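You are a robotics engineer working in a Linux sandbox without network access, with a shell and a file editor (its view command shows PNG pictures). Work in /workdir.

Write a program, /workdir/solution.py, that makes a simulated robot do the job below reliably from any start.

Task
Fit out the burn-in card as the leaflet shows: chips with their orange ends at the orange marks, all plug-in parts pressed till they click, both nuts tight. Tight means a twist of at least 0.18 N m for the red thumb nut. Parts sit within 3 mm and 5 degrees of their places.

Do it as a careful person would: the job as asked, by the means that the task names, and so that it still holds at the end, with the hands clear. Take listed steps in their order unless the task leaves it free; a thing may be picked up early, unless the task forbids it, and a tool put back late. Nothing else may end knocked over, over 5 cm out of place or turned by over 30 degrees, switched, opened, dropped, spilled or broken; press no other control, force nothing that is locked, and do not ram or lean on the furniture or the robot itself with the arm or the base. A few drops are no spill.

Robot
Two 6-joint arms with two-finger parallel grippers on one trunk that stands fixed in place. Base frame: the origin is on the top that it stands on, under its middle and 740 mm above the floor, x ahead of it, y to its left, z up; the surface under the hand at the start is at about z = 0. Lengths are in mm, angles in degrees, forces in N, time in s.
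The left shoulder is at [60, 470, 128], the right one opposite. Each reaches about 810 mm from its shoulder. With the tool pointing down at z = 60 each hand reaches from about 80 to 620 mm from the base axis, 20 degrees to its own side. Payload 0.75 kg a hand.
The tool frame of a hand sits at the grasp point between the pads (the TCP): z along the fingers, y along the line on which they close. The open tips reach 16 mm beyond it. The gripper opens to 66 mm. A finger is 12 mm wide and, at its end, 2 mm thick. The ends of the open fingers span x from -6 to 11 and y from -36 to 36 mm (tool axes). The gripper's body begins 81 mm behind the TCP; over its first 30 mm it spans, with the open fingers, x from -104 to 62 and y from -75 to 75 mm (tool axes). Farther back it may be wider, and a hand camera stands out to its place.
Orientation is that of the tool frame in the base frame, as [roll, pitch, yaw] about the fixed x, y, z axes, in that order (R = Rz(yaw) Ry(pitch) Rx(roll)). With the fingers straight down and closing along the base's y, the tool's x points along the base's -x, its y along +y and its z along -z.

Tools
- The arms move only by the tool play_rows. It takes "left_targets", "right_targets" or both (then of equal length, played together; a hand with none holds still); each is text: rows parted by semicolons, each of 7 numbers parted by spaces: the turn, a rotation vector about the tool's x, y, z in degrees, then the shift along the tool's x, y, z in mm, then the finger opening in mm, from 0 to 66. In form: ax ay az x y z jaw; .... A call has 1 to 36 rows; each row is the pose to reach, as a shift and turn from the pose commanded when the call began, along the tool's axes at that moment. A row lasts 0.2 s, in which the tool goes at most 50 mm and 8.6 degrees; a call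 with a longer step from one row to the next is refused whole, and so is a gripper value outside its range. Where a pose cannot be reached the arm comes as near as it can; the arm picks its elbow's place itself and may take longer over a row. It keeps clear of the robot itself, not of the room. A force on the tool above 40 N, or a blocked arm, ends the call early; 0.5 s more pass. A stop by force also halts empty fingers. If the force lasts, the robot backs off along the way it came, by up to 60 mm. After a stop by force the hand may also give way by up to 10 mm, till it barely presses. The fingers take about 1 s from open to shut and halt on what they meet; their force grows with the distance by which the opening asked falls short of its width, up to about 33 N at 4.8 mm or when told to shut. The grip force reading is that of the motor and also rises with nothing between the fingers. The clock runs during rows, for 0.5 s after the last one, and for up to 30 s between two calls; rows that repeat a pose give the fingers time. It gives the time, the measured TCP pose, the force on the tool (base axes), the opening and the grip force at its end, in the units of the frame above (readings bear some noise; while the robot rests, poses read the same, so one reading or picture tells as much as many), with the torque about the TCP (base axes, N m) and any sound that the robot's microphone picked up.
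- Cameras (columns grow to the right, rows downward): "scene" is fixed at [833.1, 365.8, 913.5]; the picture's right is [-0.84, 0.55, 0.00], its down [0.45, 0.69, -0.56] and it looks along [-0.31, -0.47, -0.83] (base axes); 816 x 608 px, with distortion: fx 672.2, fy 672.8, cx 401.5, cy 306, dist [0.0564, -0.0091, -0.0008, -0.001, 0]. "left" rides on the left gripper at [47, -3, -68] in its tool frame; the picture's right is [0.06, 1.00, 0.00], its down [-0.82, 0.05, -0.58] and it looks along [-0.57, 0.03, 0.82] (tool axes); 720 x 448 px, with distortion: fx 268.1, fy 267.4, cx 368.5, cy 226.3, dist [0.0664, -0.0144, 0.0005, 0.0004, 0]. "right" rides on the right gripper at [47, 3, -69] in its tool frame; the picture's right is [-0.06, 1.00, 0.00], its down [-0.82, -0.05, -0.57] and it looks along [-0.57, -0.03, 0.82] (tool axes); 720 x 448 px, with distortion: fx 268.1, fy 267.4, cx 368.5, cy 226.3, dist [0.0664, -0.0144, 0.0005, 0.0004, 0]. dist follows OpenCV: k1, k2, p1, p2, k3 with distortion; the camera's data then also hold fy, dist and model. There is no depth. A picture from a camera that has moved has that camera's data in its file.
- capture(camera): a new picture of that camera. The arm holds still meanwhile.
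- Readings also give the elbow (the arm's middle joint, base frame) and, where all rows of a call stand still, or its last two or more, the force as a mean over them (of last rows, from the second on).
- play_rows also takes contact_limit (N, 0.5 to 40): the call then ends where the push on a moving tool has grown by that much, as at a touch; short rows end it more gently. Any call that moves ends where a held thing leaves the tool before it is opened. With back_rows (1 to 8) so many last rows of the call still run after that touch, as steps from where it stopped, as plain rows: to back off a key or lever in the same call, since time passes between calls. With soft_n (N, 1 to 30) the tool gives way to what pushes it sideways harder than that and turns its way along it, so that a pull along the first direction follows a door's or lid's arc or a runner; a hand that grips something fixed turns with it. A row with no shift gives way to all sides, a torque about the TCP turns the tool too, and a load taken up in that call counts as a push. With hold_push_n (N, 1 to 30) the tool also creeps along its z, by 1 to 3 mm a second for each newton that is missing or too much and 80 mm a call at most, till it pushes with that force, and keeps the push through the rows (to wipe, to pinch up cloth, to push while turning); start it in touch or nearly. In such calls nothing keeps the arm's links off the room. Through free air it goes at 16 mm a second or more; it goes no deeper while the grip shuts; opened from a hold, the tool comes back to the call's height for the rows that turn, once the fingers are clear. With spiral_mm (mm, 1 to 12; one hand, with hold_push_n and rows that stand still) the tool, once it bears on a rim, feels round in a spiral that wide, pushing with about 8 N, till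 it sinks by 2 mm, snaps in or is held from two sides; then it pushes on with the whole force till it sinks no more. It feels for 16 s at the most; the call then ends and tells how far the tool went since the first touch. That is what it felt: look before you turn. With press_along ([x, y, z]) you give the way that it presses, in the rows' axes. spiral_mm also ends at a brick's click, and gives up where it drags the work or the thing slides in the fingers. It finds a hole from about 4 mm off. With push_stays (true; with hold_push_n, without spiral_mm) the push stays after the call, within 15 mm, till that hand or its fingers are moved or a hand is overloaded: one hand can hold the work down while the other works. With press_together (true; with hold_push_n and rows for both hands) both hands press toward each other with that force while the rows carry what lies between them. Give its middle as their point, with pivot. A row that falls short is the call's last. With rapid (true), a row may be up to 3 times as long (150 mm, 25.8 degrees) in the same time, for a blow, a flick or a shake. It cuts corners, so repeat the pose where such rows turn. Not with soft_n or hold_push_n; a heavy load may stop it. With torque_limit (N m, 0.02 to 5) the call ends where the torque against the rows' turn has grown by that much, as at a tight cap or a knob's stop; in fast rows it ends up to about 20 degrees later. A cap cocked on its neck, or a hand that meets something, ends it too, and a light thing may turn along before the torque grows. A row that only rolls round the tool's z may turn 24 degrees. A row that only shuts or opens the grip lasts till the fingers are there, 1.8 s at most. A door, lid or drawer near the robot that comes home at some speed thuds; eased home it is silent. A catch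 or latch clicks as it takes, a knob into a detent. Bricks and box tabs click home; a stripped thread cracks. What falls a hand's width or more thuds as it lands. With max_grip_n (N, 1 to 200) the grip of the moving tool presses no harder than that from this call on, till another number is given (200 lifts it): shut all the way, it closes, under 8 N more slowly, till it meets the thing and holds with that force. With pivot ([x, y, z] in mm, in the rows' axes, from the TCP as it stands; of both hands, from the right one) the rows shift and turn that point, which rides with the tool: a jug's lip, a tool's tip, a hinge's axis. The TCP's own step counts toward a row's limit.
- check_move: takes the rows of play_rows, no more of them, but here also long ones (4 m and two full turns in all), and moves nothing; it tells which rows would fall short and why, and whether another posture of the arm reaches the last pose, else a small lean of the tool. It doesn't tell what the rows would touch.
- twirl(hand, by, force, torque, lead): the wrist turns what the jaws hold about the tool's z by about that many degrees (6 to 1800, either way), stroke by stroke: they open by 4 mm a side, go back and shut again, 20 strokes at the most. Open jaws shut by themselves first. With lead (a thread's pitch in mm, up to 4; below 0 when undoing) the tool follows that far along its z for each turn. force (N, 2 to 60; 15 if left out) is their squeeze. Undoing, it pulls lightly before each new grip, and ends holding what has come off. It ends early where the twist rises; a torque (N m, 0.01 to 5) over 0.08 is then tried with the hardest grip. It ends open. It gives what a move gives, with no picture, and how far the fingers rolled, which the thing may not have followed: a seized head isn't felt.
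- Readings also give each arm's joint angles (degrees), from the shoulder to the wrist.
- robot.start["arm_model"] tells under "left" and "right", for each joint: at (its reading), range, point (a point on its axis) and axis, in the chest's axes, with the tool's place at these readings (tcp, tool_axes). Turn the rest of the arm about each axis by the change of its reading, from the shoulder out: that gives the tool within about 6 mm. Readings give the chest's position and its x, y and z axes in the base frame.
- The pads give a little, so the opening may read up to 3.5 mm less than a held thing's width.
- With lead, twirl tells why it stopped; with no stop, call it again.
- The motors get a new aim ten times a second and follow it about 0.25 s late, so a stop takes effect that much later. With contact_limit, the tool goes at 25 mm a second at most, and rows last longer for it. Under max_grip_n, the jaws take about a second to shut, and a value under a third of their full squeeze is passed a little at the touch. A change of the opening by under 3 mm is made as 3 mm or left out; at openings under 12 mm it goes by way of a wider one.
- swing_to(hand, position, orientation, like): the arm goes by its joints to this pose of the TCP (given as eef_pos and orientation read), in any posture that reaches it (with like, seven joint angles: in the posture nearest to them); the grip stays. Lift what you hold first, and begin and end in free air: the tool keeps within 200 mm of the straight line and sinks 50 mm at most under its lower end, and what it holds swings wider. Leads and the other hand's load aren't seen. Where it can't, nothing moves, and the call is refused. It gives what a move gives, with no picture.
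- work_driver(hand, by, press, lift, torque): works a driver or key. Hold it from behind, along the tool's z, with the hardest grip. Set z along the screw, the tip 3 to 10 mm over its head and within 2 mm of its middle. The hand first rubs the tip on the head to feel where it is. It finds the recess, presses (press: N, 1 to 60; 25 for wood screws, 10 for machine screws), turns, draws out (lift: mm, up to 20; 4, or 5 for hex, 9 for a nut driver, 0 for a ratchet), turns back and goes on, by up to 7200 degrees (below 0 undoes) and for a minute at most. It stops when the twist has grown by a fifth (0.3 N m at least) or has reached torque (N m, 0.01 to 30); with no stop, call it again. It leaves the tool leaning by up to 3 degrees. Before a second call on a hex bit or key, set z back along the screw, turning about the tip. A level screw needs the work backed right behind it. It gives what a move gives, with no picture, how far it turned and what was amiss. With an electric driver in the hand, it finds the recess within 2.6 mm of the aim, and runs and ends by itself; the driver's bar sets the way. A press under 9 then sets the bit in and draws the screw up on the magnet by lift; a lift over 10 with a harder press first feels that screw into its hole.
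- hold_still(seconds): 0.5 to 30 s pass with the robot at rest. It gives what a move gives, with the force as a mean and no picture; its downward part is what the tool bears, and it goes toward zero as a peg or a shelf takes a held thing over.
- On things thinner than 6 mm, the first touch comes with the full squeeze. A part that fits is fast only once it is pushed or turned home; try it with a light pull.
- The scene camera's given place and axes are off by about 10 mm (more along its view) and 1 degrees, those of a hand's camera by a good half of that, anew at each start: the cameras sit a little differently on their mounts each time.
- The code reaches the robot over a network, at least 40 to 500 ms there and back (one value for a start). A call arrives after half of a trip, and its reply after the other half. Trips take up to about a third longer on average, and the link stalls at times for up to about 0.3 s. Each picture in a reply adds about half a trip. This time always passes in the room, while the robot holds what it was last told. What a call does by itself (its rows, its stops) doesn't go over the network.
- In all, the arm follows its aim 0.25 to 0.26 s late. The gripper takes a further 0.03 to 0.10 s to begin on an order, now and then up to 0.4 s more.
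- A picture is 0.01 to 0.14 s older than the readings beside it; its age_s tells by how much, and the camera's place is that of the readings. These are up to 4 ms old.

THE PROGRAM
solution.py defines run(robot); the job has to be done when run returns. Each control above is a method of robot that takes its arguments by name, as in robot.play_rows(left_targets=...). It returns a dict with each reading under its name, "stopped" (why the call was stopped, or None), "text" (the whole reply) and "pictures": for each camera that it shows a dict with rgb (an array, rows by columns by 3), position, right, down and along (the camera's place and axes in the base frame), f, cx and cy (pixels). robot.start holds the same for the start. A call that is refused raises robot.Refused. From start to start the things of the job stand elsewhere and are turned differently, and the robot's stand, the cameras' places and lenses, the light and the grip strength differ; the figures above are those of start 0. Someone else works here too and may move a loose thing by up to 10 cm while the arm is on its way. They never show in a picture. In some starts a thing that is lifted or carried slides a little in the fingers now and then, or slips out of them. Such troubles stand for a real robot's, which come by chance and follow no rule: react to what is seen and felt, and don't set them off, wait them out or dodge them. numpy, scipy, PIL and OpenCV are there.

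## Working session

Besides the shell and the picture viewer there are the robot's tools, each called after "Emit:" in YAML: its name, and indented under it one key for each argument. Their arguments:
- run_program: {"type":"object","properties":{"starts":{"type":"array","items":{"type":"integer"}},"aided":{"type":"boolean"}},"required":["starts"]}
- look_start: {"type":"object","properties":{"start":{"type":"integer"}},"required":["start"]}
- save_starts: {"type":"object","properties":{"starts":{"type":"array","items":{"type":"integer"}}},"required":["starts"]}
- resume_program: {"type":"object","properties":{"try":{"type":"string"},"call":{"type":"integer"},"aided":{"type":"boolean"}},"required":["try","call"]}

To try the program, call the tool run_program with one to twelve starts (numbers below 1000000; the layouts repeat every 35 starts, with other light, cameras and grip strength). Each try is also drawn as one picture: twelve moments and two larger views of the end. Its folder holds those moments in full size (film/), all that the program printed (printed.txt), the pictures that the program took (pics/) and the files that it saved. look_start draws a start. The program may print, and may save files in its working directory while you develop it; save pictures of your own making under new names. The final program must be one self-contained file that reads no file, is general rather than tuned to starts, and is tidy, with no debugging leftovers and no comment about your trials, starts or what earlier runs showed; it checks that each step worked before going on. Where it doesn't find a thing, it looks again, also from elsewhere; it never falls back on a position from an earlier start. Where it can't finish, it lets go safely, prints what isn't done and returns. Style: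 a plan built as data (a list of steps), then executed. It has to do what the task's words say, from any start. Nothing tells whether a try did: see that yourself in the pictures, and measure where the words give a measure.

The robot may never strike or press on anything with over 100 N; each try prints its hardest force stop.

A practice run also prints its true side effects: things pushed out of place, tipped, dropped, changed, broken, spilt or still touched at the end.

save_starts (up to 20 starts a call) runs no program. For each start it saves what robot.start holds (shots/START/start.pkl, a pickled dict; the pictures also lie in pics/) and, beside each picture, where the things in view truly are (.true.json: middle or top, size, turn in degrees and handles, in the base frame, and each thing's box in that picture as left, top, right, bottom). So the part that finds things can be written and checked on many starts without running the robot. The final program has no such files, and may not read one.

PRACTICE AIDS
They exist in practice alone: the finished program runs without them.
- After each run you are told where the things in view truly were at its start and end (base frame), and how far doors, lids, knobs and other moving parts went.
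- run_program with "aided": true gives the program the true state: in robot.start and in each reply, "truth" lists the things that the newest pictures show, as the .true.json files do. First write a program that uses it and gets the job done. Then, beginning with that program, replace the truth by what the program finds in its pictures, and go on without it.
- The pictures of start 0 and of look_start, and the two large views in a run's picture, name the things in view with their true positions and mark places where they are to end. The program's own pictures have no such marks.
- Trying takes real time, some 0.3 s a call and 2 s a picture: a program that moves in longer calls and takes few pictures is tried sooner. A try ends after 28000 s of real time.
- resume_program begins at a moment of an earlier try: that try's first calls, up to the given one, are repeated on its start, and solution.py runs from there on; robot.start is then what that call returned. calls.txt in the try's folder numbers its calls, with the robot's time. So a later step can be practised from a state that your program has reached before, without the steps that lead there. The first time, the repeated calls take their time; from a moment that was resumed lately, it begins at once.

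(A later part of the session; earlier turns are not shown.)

```bash
cd /workdir; ls; wc -l src/*.py; cat build.sh; ls runs | tail -15
```

```text
__pycache__
build.sh
dev
drops.txt
pics
runs
shots
solution.py
src
src_bak012
src_bak022
src_bak025
start0
tools
view
    20 src/00_head.py
    87 src/10_geom.py
    56 src/20_kin.py
   221 src/30_view.py
    49 src/40_card.py
   154 src/42_parts.py
    67 src/45_hand.py
    61 src/50_calibration.py
    59 src/55_space.py
   284 src/60_arm.py
   140 src/65_room.py
   186 src/68_finding.py
   144 src/70_planner.py
   208 src/80_bench.py
   204 src/82_looking.py
   206 src/85_handling.py
   188 src/87_fitting.py
   115 src/88_nuts.py
   125 src/90_plan.py
  2574 total
#!/bin/bash
cd /workdir
cat src/[0-9]*.py > solution.py
if [ -n "$1" ]; then cat dev/spy.py >> solution.py; for f in "$@"; do cat dev/$f.py >> solution.py; done; fi
python -m py_compile solution.py && wc -l solution.py
python tools/lint.py
024_start22
024_start6
024_start8
025_start23
025_start24
025_start25
025_start26
025_start27
025_start28
025_start29
025_start48
025_start49
025_start51
025_start53
025_start57
```

```bash
cd /workdir; cat src/85_handling.py
```

```text
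# ---------------------------------------------------------------- picking up and setting down


def centred(hold, grasp):
    """A part's pose in the hand once the pads have squared and centred it, given the grasp that was meant."""
    slide = offset(inv(grasp), hold)
    return nudge(inv(grasp), slide * (1, 0, 1, 0, 1, 0))


def descend(arm, tool, up, depth, point=TIP):
    """Takes a point of the tool down along `up` to a pose, in stages that are short enough for the shoulder's arc.

    Gives how far it has stayed above it.
    """
    stray = depth * np.linalg.norm(unit(arm.slopes(point)[:3, 1]) + up)
    for height in np.linspace(depth, 0, int(stray / 2.4) + 2)[1:]:
        goal = shift(height * up) @ tool
        arm.trim(goal, point, .6)
        if arm.lower(carry(goal, point)[2], point) > 2.5:
            break
    return arm.height(point) - carry(tool, point)[2]


def pick(bench, part, move):
    """Takes a part, aiming by a last look at it."""
    arm, up = bench.use(move.arm.side), upward(part.pose)
    arm.travel(arm.model.joints(shift(HOVER * up) @ part.pose @ move.grasp), bench.space(), OPEN)
    view = arm.capture()
    check_neighbours(bench, view, part)
    if (seen := measure(bench, part, view)) is None:
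        part.oriented = False
        raise Mishap(f"the {part.kind.name} is not where it was")
    tool = seen @ move.grasp
    depth = part.kind.solid(seen)[:, 2].max() - carry(tool, finger_points(0))[:, 2].min()
    arm.approach(tool, TIP, depth + 4, move.width + GAPE)
    left = descend(arm, tool, up, depth)
    if left < -1.5:
        arm.hang(carry(tool, TIP)[2], TIP)
    LOG.append(dict(tag="note", what="pick", error=offset(tool @ shift(TIP), arm.tool @ shift(TIP)), depth=depth))
    if left > 2.5:
        part.oriented = False
        raise Mishap(f"the fingers met something beside the {part.kind.name}")
    arm.grip(0)
    if not -5 < arm.width - move.width < 2.5:
        arm.grip(max(arm.width, move.width) + GAPE)
        part.oriented = False
        raise Mishap(f"the fingers did not close on the {part.kind.name} as they should")
    arm.part, arm.held_width, arm.clicked = part, move.width, False
    arm.grasped = arm.hold = centred(inv(arm.tool) @ seen, move.grasp)
    bench.parts.remove(part)
    if part.kind is BAR and 12 < seen[2, 3] < 30 and not bench.fixtures:
        bench.fixtures.append(BAR.solid(shift(0, 0, -BAR.size[2]) @ seen))  # its supports
    arm.glide(shift(HOVER * up) @ tool, 12)


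def sight_hold(bench, arm, view):
    """Measures how the part sits between the fingers. It is taken to have slid only where that fits clearly better."""
    kind, tool = arm.part.kind, arm.tool
    if arm.width < arm.held_width - 5:
        raise Mishap(f"the {kind.name} has slipped out of the fingers")
    part = Part(kind, tool @ arm.hold)
    view = view.unmasked(view.pose).without([other.solid() for other in bench.parts if other.may_hide(part, view.eye)], 4)
    axes = np.kron(np.eye(2), tool[:3, :3])

    def fit(hold, spread):
        found = fit_edges([view], kind.edges, tool @ hold, axes @ np.diag(spread) ** 2 @ axes.T, (4, 3, 2, 2), least=4.)
        if kind is BAR:  # from the hand, its ends show too poorly to tell a slide along it
            found.pose = found.pose @ shift(X * (carry(inv(found.pose) @ tool, TIP) - carry(inv(arm.grasped), TIP)))
        return found

    slides = [(x, 0, z, 0, angle, 0) for x, z, angle in steps_around(1, (4, 4, 5)) * (2.5, 2.5, 1.5 if kind is BAR else 5)]
    holds = nudge(arm.grasped, np.array(slides))
    likeliest = np.argsort(-match(view, kind, tool @ holds)[0])[:8]
    held = fit(arm.grasped, [1.5, .5, 1.5, .5, 1, .5])
    slid = max((fit(hold, [2, .5, 2, .5, 4, .5]) for hold in [arm.grasped, *holds[likeliest]]),
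               key=lambda fit: fit.hits * fit.share - .2 * np.linalg.norm(offset(tool @ arm.grasped, fit.pose)))
    LOG.append(dict(tag="hold", kind=kind.name, was=arm.grasped, hold=inv(tool) @ held.pose, slid=inv(tool) @ slid.pose, tool=tool, hits=[(f.hits, f.seen) for f in (held, slid)]))
    if slid.hits > 1.15 * held.hits + 3 and slid.share > max(held.share + .15, .45):
        arm.grasped = arm.hold = inv(tool) @ slid.pose
    else:
        arm.hold = inv(tool) @ held.pose if held.share > .35 else arm.grasped


def sight_card(bench, arm, view, card):
    """Where the card stands by a picture from close by, in the arm's own reckoning; as it was last known, if it is hidden."""
    solids = [part.solid() for part in bench.parts] + ([arm.part.kind.solid(arm.tool @ arm.hold)] if arm.part else [])
    views = [view.without(solids)]
    fit = fit_edges(views, card_edges, card, [1.5, 1.5, 1.5, .3, .3, .4], (7, 5, 3, 2, 2))
    if fit.seen < 16:
        return card
    if fit.share < .55:
        starts = [card @ shift(x, y, 0) @ turn(2, yaw / 3) for x, y, yaw in steps_around(7, (2, 2, 1))]
        fit = best_fit(views, card_edges, starts, [6, 6, 1.5, .3, .3, 2], (10, 7, 5, 3, 2, 2), .65)
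    LOG.append(dict(tag="cardfit", pose=fit.pose, hits=fit.hits, seen=fit.seen))
    if fit.share < .5 or fit.hits < 8:
        bench.card_lost = True
        raise Mishap("the card is not where it was")
    if (np.array(apart(level(fit.pose), bench.card)) > (3.5, 1)).any():
        bench.move_card(fit.pose)
    return fit.pose


def foot_of(arm):
    """The middle of the held part's lower face, in the tool's frame."""
    pose = arm.tool @ arm.hold
    up = upward(pose)
    return carry(inv(arm.tool), pose[:3, 3] + up * ((arm.part.kind.solid(pose) - pose[:3, 3]) @ up).min())


def bring(bench, arm, place, height):
    """Carries the held part to some height over a place."""
    arm.travel(arm.model.joints(shift(0, 0, height) @ place @ inv(arm.hold)), bench.space())


def let_go(bench, arm, pose):
    """Opens the fingers and lifts the hand off the part, which is left at that pose."""
    part = arm.part
    arm.relax()
    arm.grip(arm.held_width + GAPE - 2)
    arm.part, part.pose = None, pose
    bench.parts.append(part)
    with contextlib.suppress(Mishap):  # the next travel begins by lifting, too
        arm.rise(HOVER - 5, 8)
    return part


def set_down(bench, arm, place):
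    """Stands the held part on the table or a tray."""
    bring(bench, arm, place, HOVER)
    sight_hold(bench, arm, arm.capture())
    tool, foot = place @ inv(arm.hold), foot_of(arm)
    arm.approach(tool, foot, 6)
    arm.trim(tool, foot, 1.2)
    left = arm.lower(carry(tool, foot)[2] - 5, foot) - 5
    LOG.append(dict(tag="down", error=offset(tool, arm.tool), left=left))
    if left > 6:
        raise Mishap(f"something lies where the {arm.part.kind.name} was to be set down")
    return let_go(bench, arm, shift(offset(tool, arm.tool)[:3] * (1, 1, 0)) @ place)


def put_aside(bench, arm):
    """Sets the held part down wherever the hand can do so most easily, or at worst where it came from."""
    part, space, origin = arm.part, bench.space(), arm.part.pose
    sight_hold(bench, arm, arm.capture())
    pose = arm.tool @ arm.hold
    places = np.vstack([origin[None], bench.places(Part(part.kind, pose), anyhow=True)])
    grasp = Grasps(inv(arm.hold)[None], np.array([arm.held_width]), np.zeros(1))
    for lift in (0, 4, 10):
        costs = hold_costs(arm, space, shift(0, 0, lift) @ places, grasp, .25)[:, 0]
        costs += apart(pose, places)[0] / 400 + (places[:, 2, 2] < .5) * (.3 + part.kind.squat)
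        costs[0] += 5
        if np.isfinite(costs).any():
            return set_down(bench, arm, places[costs.argmin()])
    raise Mishap(f"there is nowhere to set the {part.kind.name} down")


def clear_away(bench, part, pose):
    """Moves an inspected part well away from a pose. Tells whether a hand could."""
    places = bench.places(part, anyhow=True)
    move = plan_move(list(bench.arms.values()), bench.space(part), part, places[apart(pose, places)[0] > 120], [], .25)
    if move:
        pick(bench, part, move)
        set_down(bench, move.arm, move.place)
    return bool(move)


def loose_parts(bench, pose):
    """The parts that are not fitted yet, nearest to a pose first."""
    return sorted((part for part in bench.parts if not part.site), key=lambda part: apart(part.pose, pose)[0])


def fetch(bench, kind, seat):
    """Brings a loose part into a hand in a grasp that suits a seat. Gives the arm, and the seat as that grasp turns it."""
    for part in loose_parts(bench, bench.card @ seat)[::-1]:
        if part.kind is not kind and bench.on_card(part.pose[:3, 3]):
            inspect(bench, part)
            clear_away(bench, part, bench.card)
    loose = [part for part in loose_parts(bench, bench.card @ seat) if part.kind is kind]
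    if not loose:
        raise Mishap(f"the {kind.name} is not to be found")
    loose = [part for part in loose if bench.on_card(part.pose[:3, 3])] or loose
    for part in loose:
        for _ in range(10):
            if not inspect(bench, part):
                if clear_away(bench, part, part.pose):
                    continue
                break
            goals = bench.card @ seat @ kind.equals
            moves = (plan_move(list(bench.arms.values()), bench.space(part), part, goals, bench.places(part, anyhow), 1.)
                     for anyhow in (False, True))
            move = next(filter(None, moves), None)
            LOG.append(dict(tag="move", kind=kind.name, pose=part.pose, move=move and (move.arm.side, move.grasp, move.width, move.place, move.final, move.cost)))
            if move is None:
                break
            pick(bench, part, move)
            if move.final:
                return move.arm, inv(bench.card) @ move.place
            set_down(bench, move.arm, move.place)
    for part in loose_parts(bench, loose[0].pose)[1:3]:
        if part.kind is not BAR and apart(part.pose, loose[0].pose)[0] < 100:
            inspect(bench, part)
            if clear_away(bench, part, loose[0].pose):
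                break
    raise Mishap(f"no hand can get at the {kind.name}")
```

```bash
cd /workdir; cat tools/narrow.py; cat tools/lib.py; cat tools/plan2.py; cat tools/ed.py
```

```text
from lib import *
# accepted slides in logged runs, with the narrow fit from the hold before
for run in sorted(glob.glob('/workdir/runs/02[245]*')):
    run=os.path.basename(run); A=log(run); V={d['n']:d for d in A if d.get('tag')=='view'}; room=[d for d in A if d.get('tag')=='room'][0]; last=None; k=0
    for d in A:
        if d.get('tag')=='move': last=None; k=0
        if d.get('tag')!='hold' or d['n'] not in V: continue
        (h,hs),(s,ss)=d['hits']; acc=s>1.15*h+3 and s/max(ss,1)>max(h/max(hs,1)+.15,.45); kind=KN[d['kind']]; tool=d['tool']; k+=1
        if acc and kind is not BAR:
            b=bench_at(room,V[d['n']]); v=logview(V[d['n']]); part=Part(kind,tool@d['was']); v=v.unmasked(v.pose).without([o.solid() for o in b.parts if o.may_hide(part,v.eye)],4)
            axes=np.kron(np.eye(2),tool[:3,:3]); out=[]
            for radii in ((1.5,1.5),(2,1.5)):
                f=fit_edges([v],kind.edges,tool@(d['was'] if last is None else last),axes@np.diag([.5,.3,.5,.3,.5,.3])**2@axes.T,radii,least=4.); out.append((f.hits,f.seen))
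            print(run[1:3]+run[9:],d['n'],d['kind'][:6],k,offset(d['was'],d['slid'])[[0,2,4]].round(0),d['hits'],out)
        last=d['slid'] if acc else d['hold']
import glob,pickle,json,sys,os,time
LOG=[]
for _f in sorted(glob.glob('/workdir/src/[0-9]*.py')): exec(compile(open(_f).read(),_f,'exec'))
np.set_printoptions(precision=2,suppress=True,linewidth=200)
def shot(i): return pickle.load(open(f'/workdir/shots/{i}/start.pkl','rb'))
def truth(i):
    seen={}
    for c in ['scene','left','right']:
        for th in json.load(open(f'/workdir/shots/{i}/pics/000_{c}.true.json'))['things']: seen[(th['name'],tuple(th['centre']))]=th
    return list(seen.values())
def save(name,im): cv2.imwrite('/workdir/view/'+name+'.png',np.ascontiguousarray(im[:,:,::-1]))
def tile(T,n):
    T=list(T)
    while len(T)%n: T.append(T[0]*0)
    return np.vstack([np.hstack(T[i:i+n]) for i in range(0,len(T),n)])
def dots(im,uv,col=(255,0,0),s=1,r=1):
    for u in np.reshape(uv,(-1,2)):
        if np.abs(u).max()<3000: cv2.circle(im,(int(((u[0]+.5)*s-.5)*16),int(((u[1]+.5)*s-.5)*16)),int(16*r),col,-1,cv2.LINE_AA,4)
    return im
def reading(r,side):
    T=shift(r[side+'_eef_pos']); T[:3,:3]=Rotation.from_euler('xyz',r[side+'_orientation'],degrees=True).as_matrix(); return T
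SH={'left':np.array([60,470,128.]),'right':np.array([60,-470,128.])}
def logview(d):
    v=View(dict(rgb=cv2.imdecode(d['jpg'],1),right=X,down=Y,along=Z,position=X,f=d['focal'][0],fy=d['focal'][1],cx=d['centre'][0],cy=d['centre'][1],dist=d['dist'])); v.pose=d['pose'].copy(); v.free=cv2.imdecode(d['free'],0); return v
def records(path):
    with open(path,'rb') as f:
        while True:
            try: yield pickle.load(f)
            except EOFError: return
def log(run,name='log'):
    L=list(records(f'/workdir/runs/{run}/{name}.pkl')); return L[0] if isinstance(L[0],list) else L
KN={k.name:k for k in KINDS}
def bench_at(room,d,card=None):
    b=Bench.__new__(Bench); b.card,b.leaflet,b.trays,b.table=(room['card'] if card is None else card),room['leaflet'],room['trays'],room['table']; b.fixtures=[]; b.lost=[]; b.done={s for n,p,s in d["parts"]}
    class A:
        part=None
        def __init__(s,y): s.model=s; s.y=y
        def base(s): return shift(60,s.y,128)
    b.arms={'left':A(470),'right':A(-470)}; b.parts=[Part(KN[n],p.copy(),False,s) for n,p,s in d['parts']]; return b
def draw(v,kind,poses,h=60,s=2.,centre=None,text=None):
    c=v.project(poses[0][:3,3] if centre is None else centre); o=np.clip(c.astype(int)-h,0,np.array(v.rgb.shape[1::-1])-2*h)
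    im=cv2.resize(v.rgb[o[1]:o[1]+2*h,o[0]:o[0]+2*h],None,fx=s,fy=s,interpolation=cv2.INTER_CUBIC)
    for P,col in zip(poses,((255,255,0),(255,0,255),(0,255,0))):
        if P is not None: dots(im,v.project(kind.edges(carry(inv(P),v.eye)).moved(P).points)-o,col,s)
    if text: cv2.putText(im,text,(3,14),0,.45,(255,255,0),1)
    return im
def restore(run,n):
    s=[s for _,s in records(f'/workdir/runs/{run}/states.pkl') if s['n']<=n][-1]; part=lambda p: p and Part(KN[p[0]],*p[1:])
    b=Bench.__new__(Bench); vars(b).update(s['bench'],robot=None,parts=[part(p) for p in s['parts']],arms={})
    for side,d in s['arms'].items():
        a=b.arms[side]=Arm.__new__(Arm); a.model=Calibration.__new__(Calibration); vars(a.model).update(d['model']); vars(a).update(d['rest'],robot=None,part=part(d['part']))
    b.active=b.arms.get(s['active']); return b
STEP={s.name:s for s in PLAN}
_restore=restore
def restore(run,n):
    b=_restore(run,n)
    for s,a in b.arms.items(): a.shunned=[]; a.parked=np.array([25. if s=="left" else -25.,-20,95,0,100,0])
    return b
from lib import *
# final-grasp choices for every seat at each card position, with the calibration of a logged run
src=open('/workdir/dev/spy.py').read(); exec(src[src.index('def restore'):src.index('STATES =')])
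seen=set()
for run in sys.argv[1:]:
    s=[s for n,s in records(f'/workdir/runs/{run}/states.pkl') if n=='chip at U1'][0]; b=restore(s,None); b.parts=[]
    key=tuple((b.card[:2,3]/25).round())
    if key in seen: continue
    seen.add(key); out=[]
    for st in PLAN:
        if st.kind is None: continue
        G=Grasps.of(st.kind); goals=b.card@st.seat@st.kind.equals; best=None
        for a in b.arms.values():
            C=hold_costs(a,b.space(),goals,G,1.); i,j=np.unravel_index(C.argmin(),C.shape); T=goals[i]@G.poses[j]
            if best is None or C[i,j]<best[0]: best=(C[i,j],a.side[0],np.degrees(np.arccos(np.clip(-T[2,2],-1,1))),a.model.joints(T)[2])
        out.append('%s:%s%d/%d/%.1f'%(st.name[-2:],best[1],round(best[2]),best[3],best[0])); b.parts.append(Part(st.kind,goals[0],True,st.name))
    print(run,b.card[:2,3].round(),' '.join(out))
def sub(f,*pairs):
    p='/workdir/src/'+f if '/' not in f else '/workdir/'+f; s=open(p).read()
    for a,b in pairs:
        assert a in s,(f,a); s=s.replace(a,b)
    open(p,'w').write(s)
def between(f,a,b,new):
    p='/workdir/src/'+f if '/' not in f else '/workdir/'+f; s=open(p).read(); i=s.index(a); j=len(s) if b is None else s.index(b,i+1)
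    open(p,'w').write(s[:i]+new+s[j:])
```

```bash
cd /workdir; cat src/00_head.py src/60_arm.py
```

```text
"""Fits out the burn-in card: chips, heat sinks, clamp bar, thumb nuts and plug-in parts.

The card's known shape calibrates the arms and the cameras. Parts are found by colour and
measured by fitting boxes to their edges. A planner chooses hands and grasps, and turns or
passes on a part by way of the table where one grasp will not do.

Lengths are in mm, angles in degrees, and poses are 4 x 4 matrices in the base frame.
"""
import collections
import contextlib
import copy
import functools
import itertools
from dataclasses import dataclass, field

import cv2
import numpy as np
from scipy.optimize import least_squares
from scipy.spatial.transform import Rotation



# ---------------------------------------------------------------- moving an arm

SHOULDER = np.eye(6)[1]
CRUISE = 40.  # no hand travels lower than this, in case something has been moved into its way


class Mishap(Exception):
    """Something went wrong that a fresh look and another try may put right."""


def read_pose(reply, side):
    pose = shift(reply[f"{side}_eef_pos"])
    pose[:3, :3] = Rotation.from_euler("xyz", reply[f"{side}_orientation"], degrees=True).as_matrix()
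    return pose


class Arm:
    """One arm. `q` is what its joints read and `aim` what they were last told; friction keeps the two apart."""
    STIFFNESS = np.array([72, 255, 240, 70, 70, 10.4])  # N m per radian
    LAGS = np.array([[-.17, -.2, -.9, -.17, -.2, -.17], [.17, 0, .05, .17, .2, .17]])  # falling, rising
    LEEWAY = np.array([[.3, 1, .8, .3, .4, .3], [.3, .3, .5, .3, .4, .3]])  # how far the true lags may differ
    RELUCTANCE = np.array([1.5, .05, 30, .05, .05, .05])  # to use a joint for fine moves

    def __init__(self, robot, side):
        self.robot, self.side = robot, side
        self.signs = np.array([-1, 1, 1, -1, 1, -1] if side == "left" else [1] * 6)
        self.parked = np.array([25. if side == "left" else -25., -20, 95, 0, 100, 0])
        self.shoulder = np.add(robot.start["chest position"], robot.start["arm_model"][side]["point"][1])
        mount = inv(read_pose(robot.start, side)) @ View(robot.start["pictures"][side]).pose
        self.model = Calibration(self.shoulder, mount)
        self.lags, self.jaw, self.clicked = self.LAGS.copy(), OPEN, False
        self.part = self.held_width = None
        self.shunned = []  # postures in which the step at hand has gone wrong
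        self.grasped = self.hold = None  # the part's pose in the tool's frame: as it was taken, and as it was last seen
        self.read(robot.start)
        self.aim, self.aim_known = self.slack(), False

    @property
    def tool(self):
        return self.model.tool(self.q)

    def read(self, reply):
        coarse = np.delete(reply[f"{self.side}_joint angles"], 2) * self.signs
        self.q = joints_near(self.shoulder, coarse, read_pose(reply, self.side))
        self.width = reply[f"{self.side}_grip_width"]
        self.force = np.array(reply[f"{self.side}_ft_force"])
        self.stopped = reply["stopped"]
        self.listen(reply)

    def listen(self, reply):
        """A part snaps as it goes home, and pops if it comes out again."""
        sounds = str(reply.get("heard"))
        if "snap" in sounds or "pop" in sounds:
            self.clicked = sounds.rfind("snap") > sounds.rfind("pop")

    def lag(self, q, rising):
        """How far the aim has to lead each joint. Raising the arm takes the more, the farther it reaches out."""
        load = np.sin(np.radians(np.cumsum(q[[1, 2, 4]]) + (11, 0, 0))) @ (.56, .3, .1)
        return np.where(rising, self.lags[1], self.lags[0]) - np.where(rising, .5, 2.9) * max(load, .1) * SHOULDER

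    def learn_lag(self, steps):
        """Adapts to the lag that is left after a move through free air."""
        surprise = (self.aim - self.q - self.lag(self.q, steps > 0)).clip(-.5, .5) * (np.abs(steps) > .02)
        self.lags[(steps > 0).astype(int), range(6)] += (.5 + .4 * SHOULDER) * surprise
        self.lags = self.lags.clip(self.LAGS - self.LEEWAY, self.LAGS + self.LEEWAY)

    def slack(self):
        """The aim at which the arm stays where it is and pushes on nothing."""
        return self.q + (self.lag(self.q, True) + self.lag(self.q, False)) / 2

    def regain_aim(self):
        """Rows count from the aim, so after a stop it is set outright. For free air only."""
        if not self.aim_known:
            aim = np.clip(self.aim, JOINT_LOW, JOINT_HIGH)
            pose = forward(self.shoulder, aim)
            self.read(self.robot.swing_to(
                hand=self.side, position=pose[:3, 3].tolist(), like=np.insert(aim * self.signs, 2, 0).tolist(),
                orientation=Rotation.from_matrix(pose[:3, :3]).as_euler("xyz", degrees=True).tolist()))
            self.aim, self.aim_known = aim, not self.stopped

    def play(self, aims, jaw=None, rest=0, **options):
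        """Plays a row for each aim, with more put in where one would be too long, and rests for some rows."""
        self.jaw = self.jaw if jaw is None else float(np.clip(jaw, 0, OPEN))
        aims = np.vstack([self.aim, aims, *[aims[-1]] * rest])
        poses = forward(self.shoulder, aims)
        distance, angle = apart(poses[:-1], poses[1:])
        steps = np.abs(np.diff(aims, axis=0))
        turning = np.where(steps[:, :5].any(1), angle / 8.4, steps[:, 5] / 23)  # a pure roll may be faster
        counts = np.ceil(np.maximum(distance / 49, turning)).astype(int).clip(1)
        aims = np.vstack([np.linspace(a, b, n + 1)[1:] for a, b, n in zip(aims, aims[1:], counts)])
        for chunk in np.split(aims, range(36, len(aims), 36)):
            moves = untwist(inv(forward(self.shoulder, self.aim)) @ forward(self.shoulder, chunk))
            rows = ";".join(" ".join(f"{v:.3f}" for v in (*move[3:], *move[:3], self.jaw)) for move in moves)
            self.read(self.robot.play_rows(**{f"{self.side}_targets": rows}, **options))
            self.aim = chunk[-1]
            if self.stopped:
                self.aim, self.aim_known = self.q, False
                raise Mishap(f"the {self.side} arm was stopped: {self.stopped}")

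    def ease(self, aim, rows=2, rest=2):
        self.play(np.linspace(self.aim, aim, rows + 1)[1:], rest=rest)

    def grip(self, jaw, squeeze=200):
        self.play([self.aim], jaw, max_grip_n=squeeze)

    def paced(self, path, speed):
        """Rows along a path of joint angles, `speed` mm a row at most, starting and ending gently."""
        distance, angle = apart(forward(self.shoulder, path[:-1]), forward(self.shoulder, path[1:]))
        effort = np.maximum.reduce([distance / speed, angle / min(8, speed / 2), np.abs(np.diff(path, axis=0)).max(1) / 10])
        done = np.concatenate([[0], np.cumsum(effort)])
        count = int(np.ceil(done[-1] + 1))
        pace = np.minimum(1, (np.minimum(np.arange(count), np.arange(count)[::-1]) + 1) / 2)
        marks = np.cumsum(pace) / pace.sum() * done[-1]
        return np.column_stack([np.interp(marks, done, column) for column in path.T])

    def reaches(self, q):
        return ((q > np.minimum(JOINT_LOW, self.q) - 1.5) & (q < np.maximum(JOINT_HIGH, self.q) + 1.5)).all()

    def follow(self, path, speed, jaw=None):
        """Takes the joints along a path, each aim leading by the lag that friction causes."""
        if not (np.isfinite(path).all() and self.reaches(path[-1])):
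            raise Mishap(f"the {self.side} arm cannot reach that far")
        rows = self.paced(np.vstack([self.q, path]), speed)
        steps, lag, aims = np.diff(np.vstack([self.q, rows]), axis=0), self.aim - self.q, []
        for row, step in zip(rows, steps):
            kept = lag.clip(self.lag(row, False) - .3, self.lag(row, True) + .3)
            lag = np.where(np.abs(step) < .02, kept, self.lag(row, step > 0))
            aims.append(row + lag)
        self.play(aims, jaw, rest=1)
        if (np.array(apart(self.tool, self.model.tool(rows[-1]))) > (22, 6)).any():
            self.aim, self.aim_known = self.slack(), False
            raise Mishap(f"the {self.side} arm did not get where it was sent")

    def glide(self, tool, speed):
        """Moves the tool in a straight line."""
        start = self.tool
        self.follow(self.model.joints(nudge(start, np.linspace(0, 1, 9)[1:, None] * offset(start, tool))), speed)

    def rise(self, height, speed=12.):
        """Lifts the tool: straight up where the arm can, else by the shoulder."""
        above = shift(0, 0, height) @ self.tool
        if within_limits(self.model.joints(above)):
            self.glide(above, speed)
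        else:
            self.follow([self.q + height / self.slopes(TIP)[2, 1] * SHOULDER], speed)

    def slopes(self, point):
        """The nudge of a point of the tool for one degree of each joint, as columns."""
        return offset(self.tool @ shift(point), self.model.tool(self.q + .01 * np.eye(6)) @ shift(point)).T / .01

    def step(self, steps, rows=2):
        """Moves some joints by small angles, and leaves the aims of the others as they are."""
        goal = self.q + steps
        self.ease(np.where(steps == 0, self.aim, goal + self.lag(goal, steps > 0)), rows)

    def trim(self, tool, point, tolerance=.25, turning=.6):
        """Sets the wrist so that lowering the shoulder will bring a point of the tool to where that pose has it.

        Wrist and shoulder are the joints that make small moves best. `turning` counts a degree of heading in mm.
        """
        weights = np.array([1, 1, 1, .15, .15, turning])
        for _ in range(5):
            slopes = weights[:, None] * self.slopes(point)
            error = weights * offset(self.tool @ shift(point), tool @ shift(point))
            steps = np.linalg.solve(slopes.T @ slopes + np.diag(self.RELUCTANCE ** 2), slopes.T @ error)
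            steps *= (np.abs(steps) * np.linalg.norm(slopes, axis=0) > tolerance) * (1 - SHOULDER)
            if not steps.any():
                break
            self.step(steps)
            self.learn_lag(steps)

    def height(self, point):
        return carry(self.tool, point)[2]

    def lower(self, height, point):
        """Lowers a point of the tool by the shoulder alone, to a height or till it is held up. Gives how far it stays above."""
        most = min(8, -.85 * self.slopes(point)[2, 1])  # close to its base, the arm is far stiffer
        owed = 0.  # after a stall it pushes on harder, since mere friction may have held it; after an overshoot, less
        while (drop := self.height(point) - height) > .9 and owed < min(most, drop ** 2):
            stage = drop / np.ceil(drop / most)
            lead = np.clip(stage + owed, .5, most + 1)
            self.step(lead / -self.slopes(point)[2, 1] * SHOULDER, 3)
            sunk = drop + height - self.height(point)
            owed = lead - sunk if sunk < stage / 3 else min(lead - sunk, 0)
        return drop

    def hang(self, height, point):
        """Brings a point of the tool to a height in free air: by the shoulder alone, and from above."""
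        for leeway in (.9, .9, 1.3, 1.7, 2.1, 2.5, 3, 4):
            drop = self.height(point) - height
            if -.3 - .7 * leeway < drop < leeway and self.aim[1] - self.q[1] > self.lag(self.q, True)[1] - .2:
                break
            drop -= 0 if 0 < drop < 3 else 1.2 if drop > 0 else 3
            steps = drop / -self.slopes(point)[2, 1] * SHOULDER
            self.step(steps, int(np.ceil(abs(drop) / 6)) + 1)
            self.learn_lag(steps)

    def approach(self, tool, point, height, jaw=None):
        """Sets the joints for a pose, except that the shoulder holds a point of the tool that high above it."""
        goal = self.model.joints(tool)
        for _ in range(3):
            if jaw in (None, self.jaw) and (np.abs(goal - self.q) < (.25, 90, .35, 2, 2, 2)).all():
                break
            steps = goal + (height + 8) / self.slopes(point)[2, 1] * SHOULDER - self.q
            self.follow([self.q + steps], 12., jaw)
            self.learn_lag(steps)
        self.hang(carry(tool, point)[2] + height, point)

    def press(self, tool, force, point, rows=3):
        """Pushes a point of the tool down with about that force, on the vertical through a pose."""
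        q = self.model.joints(shift(0, 0, self.height(point) - carry(tool, point)[2]) @ tool)
        slopes = self.slopes(point)
        torques = np.degrees(-force * slopes[2]) / 1000
        self.ease(q + self.lag(q, np.linalg.solve(slopes, -np.eye(6)[2]) > 0) + np.degrees(torques / self.STIFFNESS), rows)

    def relax(self):
        """Takes the push off the tool and leaves it where it is."""
        self.ease(self.slack(), 3, 0)

    def hand_points(self, jaw=None):
        if self.part:
            return np.vstack([finger_points(self.width), carry(self.hold, self.part.kind.rims.points), self.part.kind.solid(self.hold)])
        jaw = self.width if jaw is None else jaw
        return finger_points(max(jaw, self.width), min(jaw, self.width))

    def aversion(self, q):
        """What it costs to take postures like those that have failed."""
        return sum(1.2 * ramp(np.abs(q - failed).max(-1), 35, 15) for failed in self.shunned)

    def parks(self, q):
        return np.abs(q - self.parked).max() < 5

    def travel(self, goal, space, jaw=None, margin=14):
        """Goes to joint angles, with the shoulder raised as far as it takes to pass over everything; at need by a detour."""
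        if not self.reaches(goal):
            raise Mishap(f"the {self.side} arm cannot reach that far")
        straight, lifts, points = np.linspace(self.q, goal, 41), np.arange(0, 80, 2.), self.hand_points(jaw)
        raised = straight[:, None] - lifts[:, None] * SHOULDER
        frames = self.model.frames(raised)
        able = ((raised[..., 1] >= JOINT_LOW[1]) | (lifts == 0)) & (carry(frames[-1], points)[..., 2].min(-1) > CRUISE)
        for berth in (margin, 6, 2):
            free = able & (space.clearance(frames, points, berth) > 0)
            if free.any(1).all():
                break
        else:
            if self.parks(self.q) or self.parks(goal):
                raise Mishap(f"there is no clear way for the {self.side} arm")
            self.travel(self.parked, space, jaw, margin)
            return self.travel(goal, space, jaw, margin)
        needed = lifts[free.argmax(1)]
        apart_by = np.abs(np.arange(41)[:, None] - np.arange(41)).clip(1) - 1
        lift = (needed - apart_by * np.abs(goal - self.q).max() / 60).max(1).clip(0)
        lift = np.minimum(lift, np.where(free, lifts, 0).max(1))
        path = np.vstack([straight - lift[:, None] * SHOULDER, goal])
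        if not self.aim_known:
            self.follow(np.linspace(self.q, path[0] - SHOULDER, 3), 20.)
            self.regain_aim()
        self.follow(np.vstack([np.linspace(a, b, 4)[1:] for a, b in zip([self.q, *path], path)]), 32. if self.part else 45., jaw)

    def capture(self):
        """A picture from the hand's camera, at the pose that the calibration gives it."""
        reply = self.robot.capture(camera=self.side)
        self.listen(reply)
        view = View(reply["pictures"][self.side])
        view.q, view.opening = self.q, self.width
        self.place_view(view)
        return view

    def place_view(self, view):
        tool = self.model.tool(view.q)
        view.pose, view.free = tool @ self.model.mount(), np.ones_like(view.free)
        mask_fingers(view, tool, view.opening, 4 if self.model.finger_sights else 25)

    def viewpoints(self, target, distance, slants, space, margin):
        """Joint angles from which the camera sees the target past the fingers, and its lines of sight."""
        slant, azimuth, roll = (v.ravel() for v in np.meshgrid(slants, np.arange(0, 360, 20), np.arange(0, 360, 30)))
        sights = shift(target) @ turn(2, azimuth) @ turn(1, 180 - slant) @ turn(2, roll)
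        q = self.model.joints(sights @ shift(0, 0, -distance) @ inv(SIGHT))
        good = within_limits(q, 3) & (q[:, 2] > 30) & (np.abs(q[:, 3]) < 80) & (q[:, 4] > 20)
        q, sights = q[good], sights[good]
        good = space.clearance(self.model.frames(q), self.hand_points(OPEN), margin) > 0
        return q[good], sights[good, :3, 2]
```

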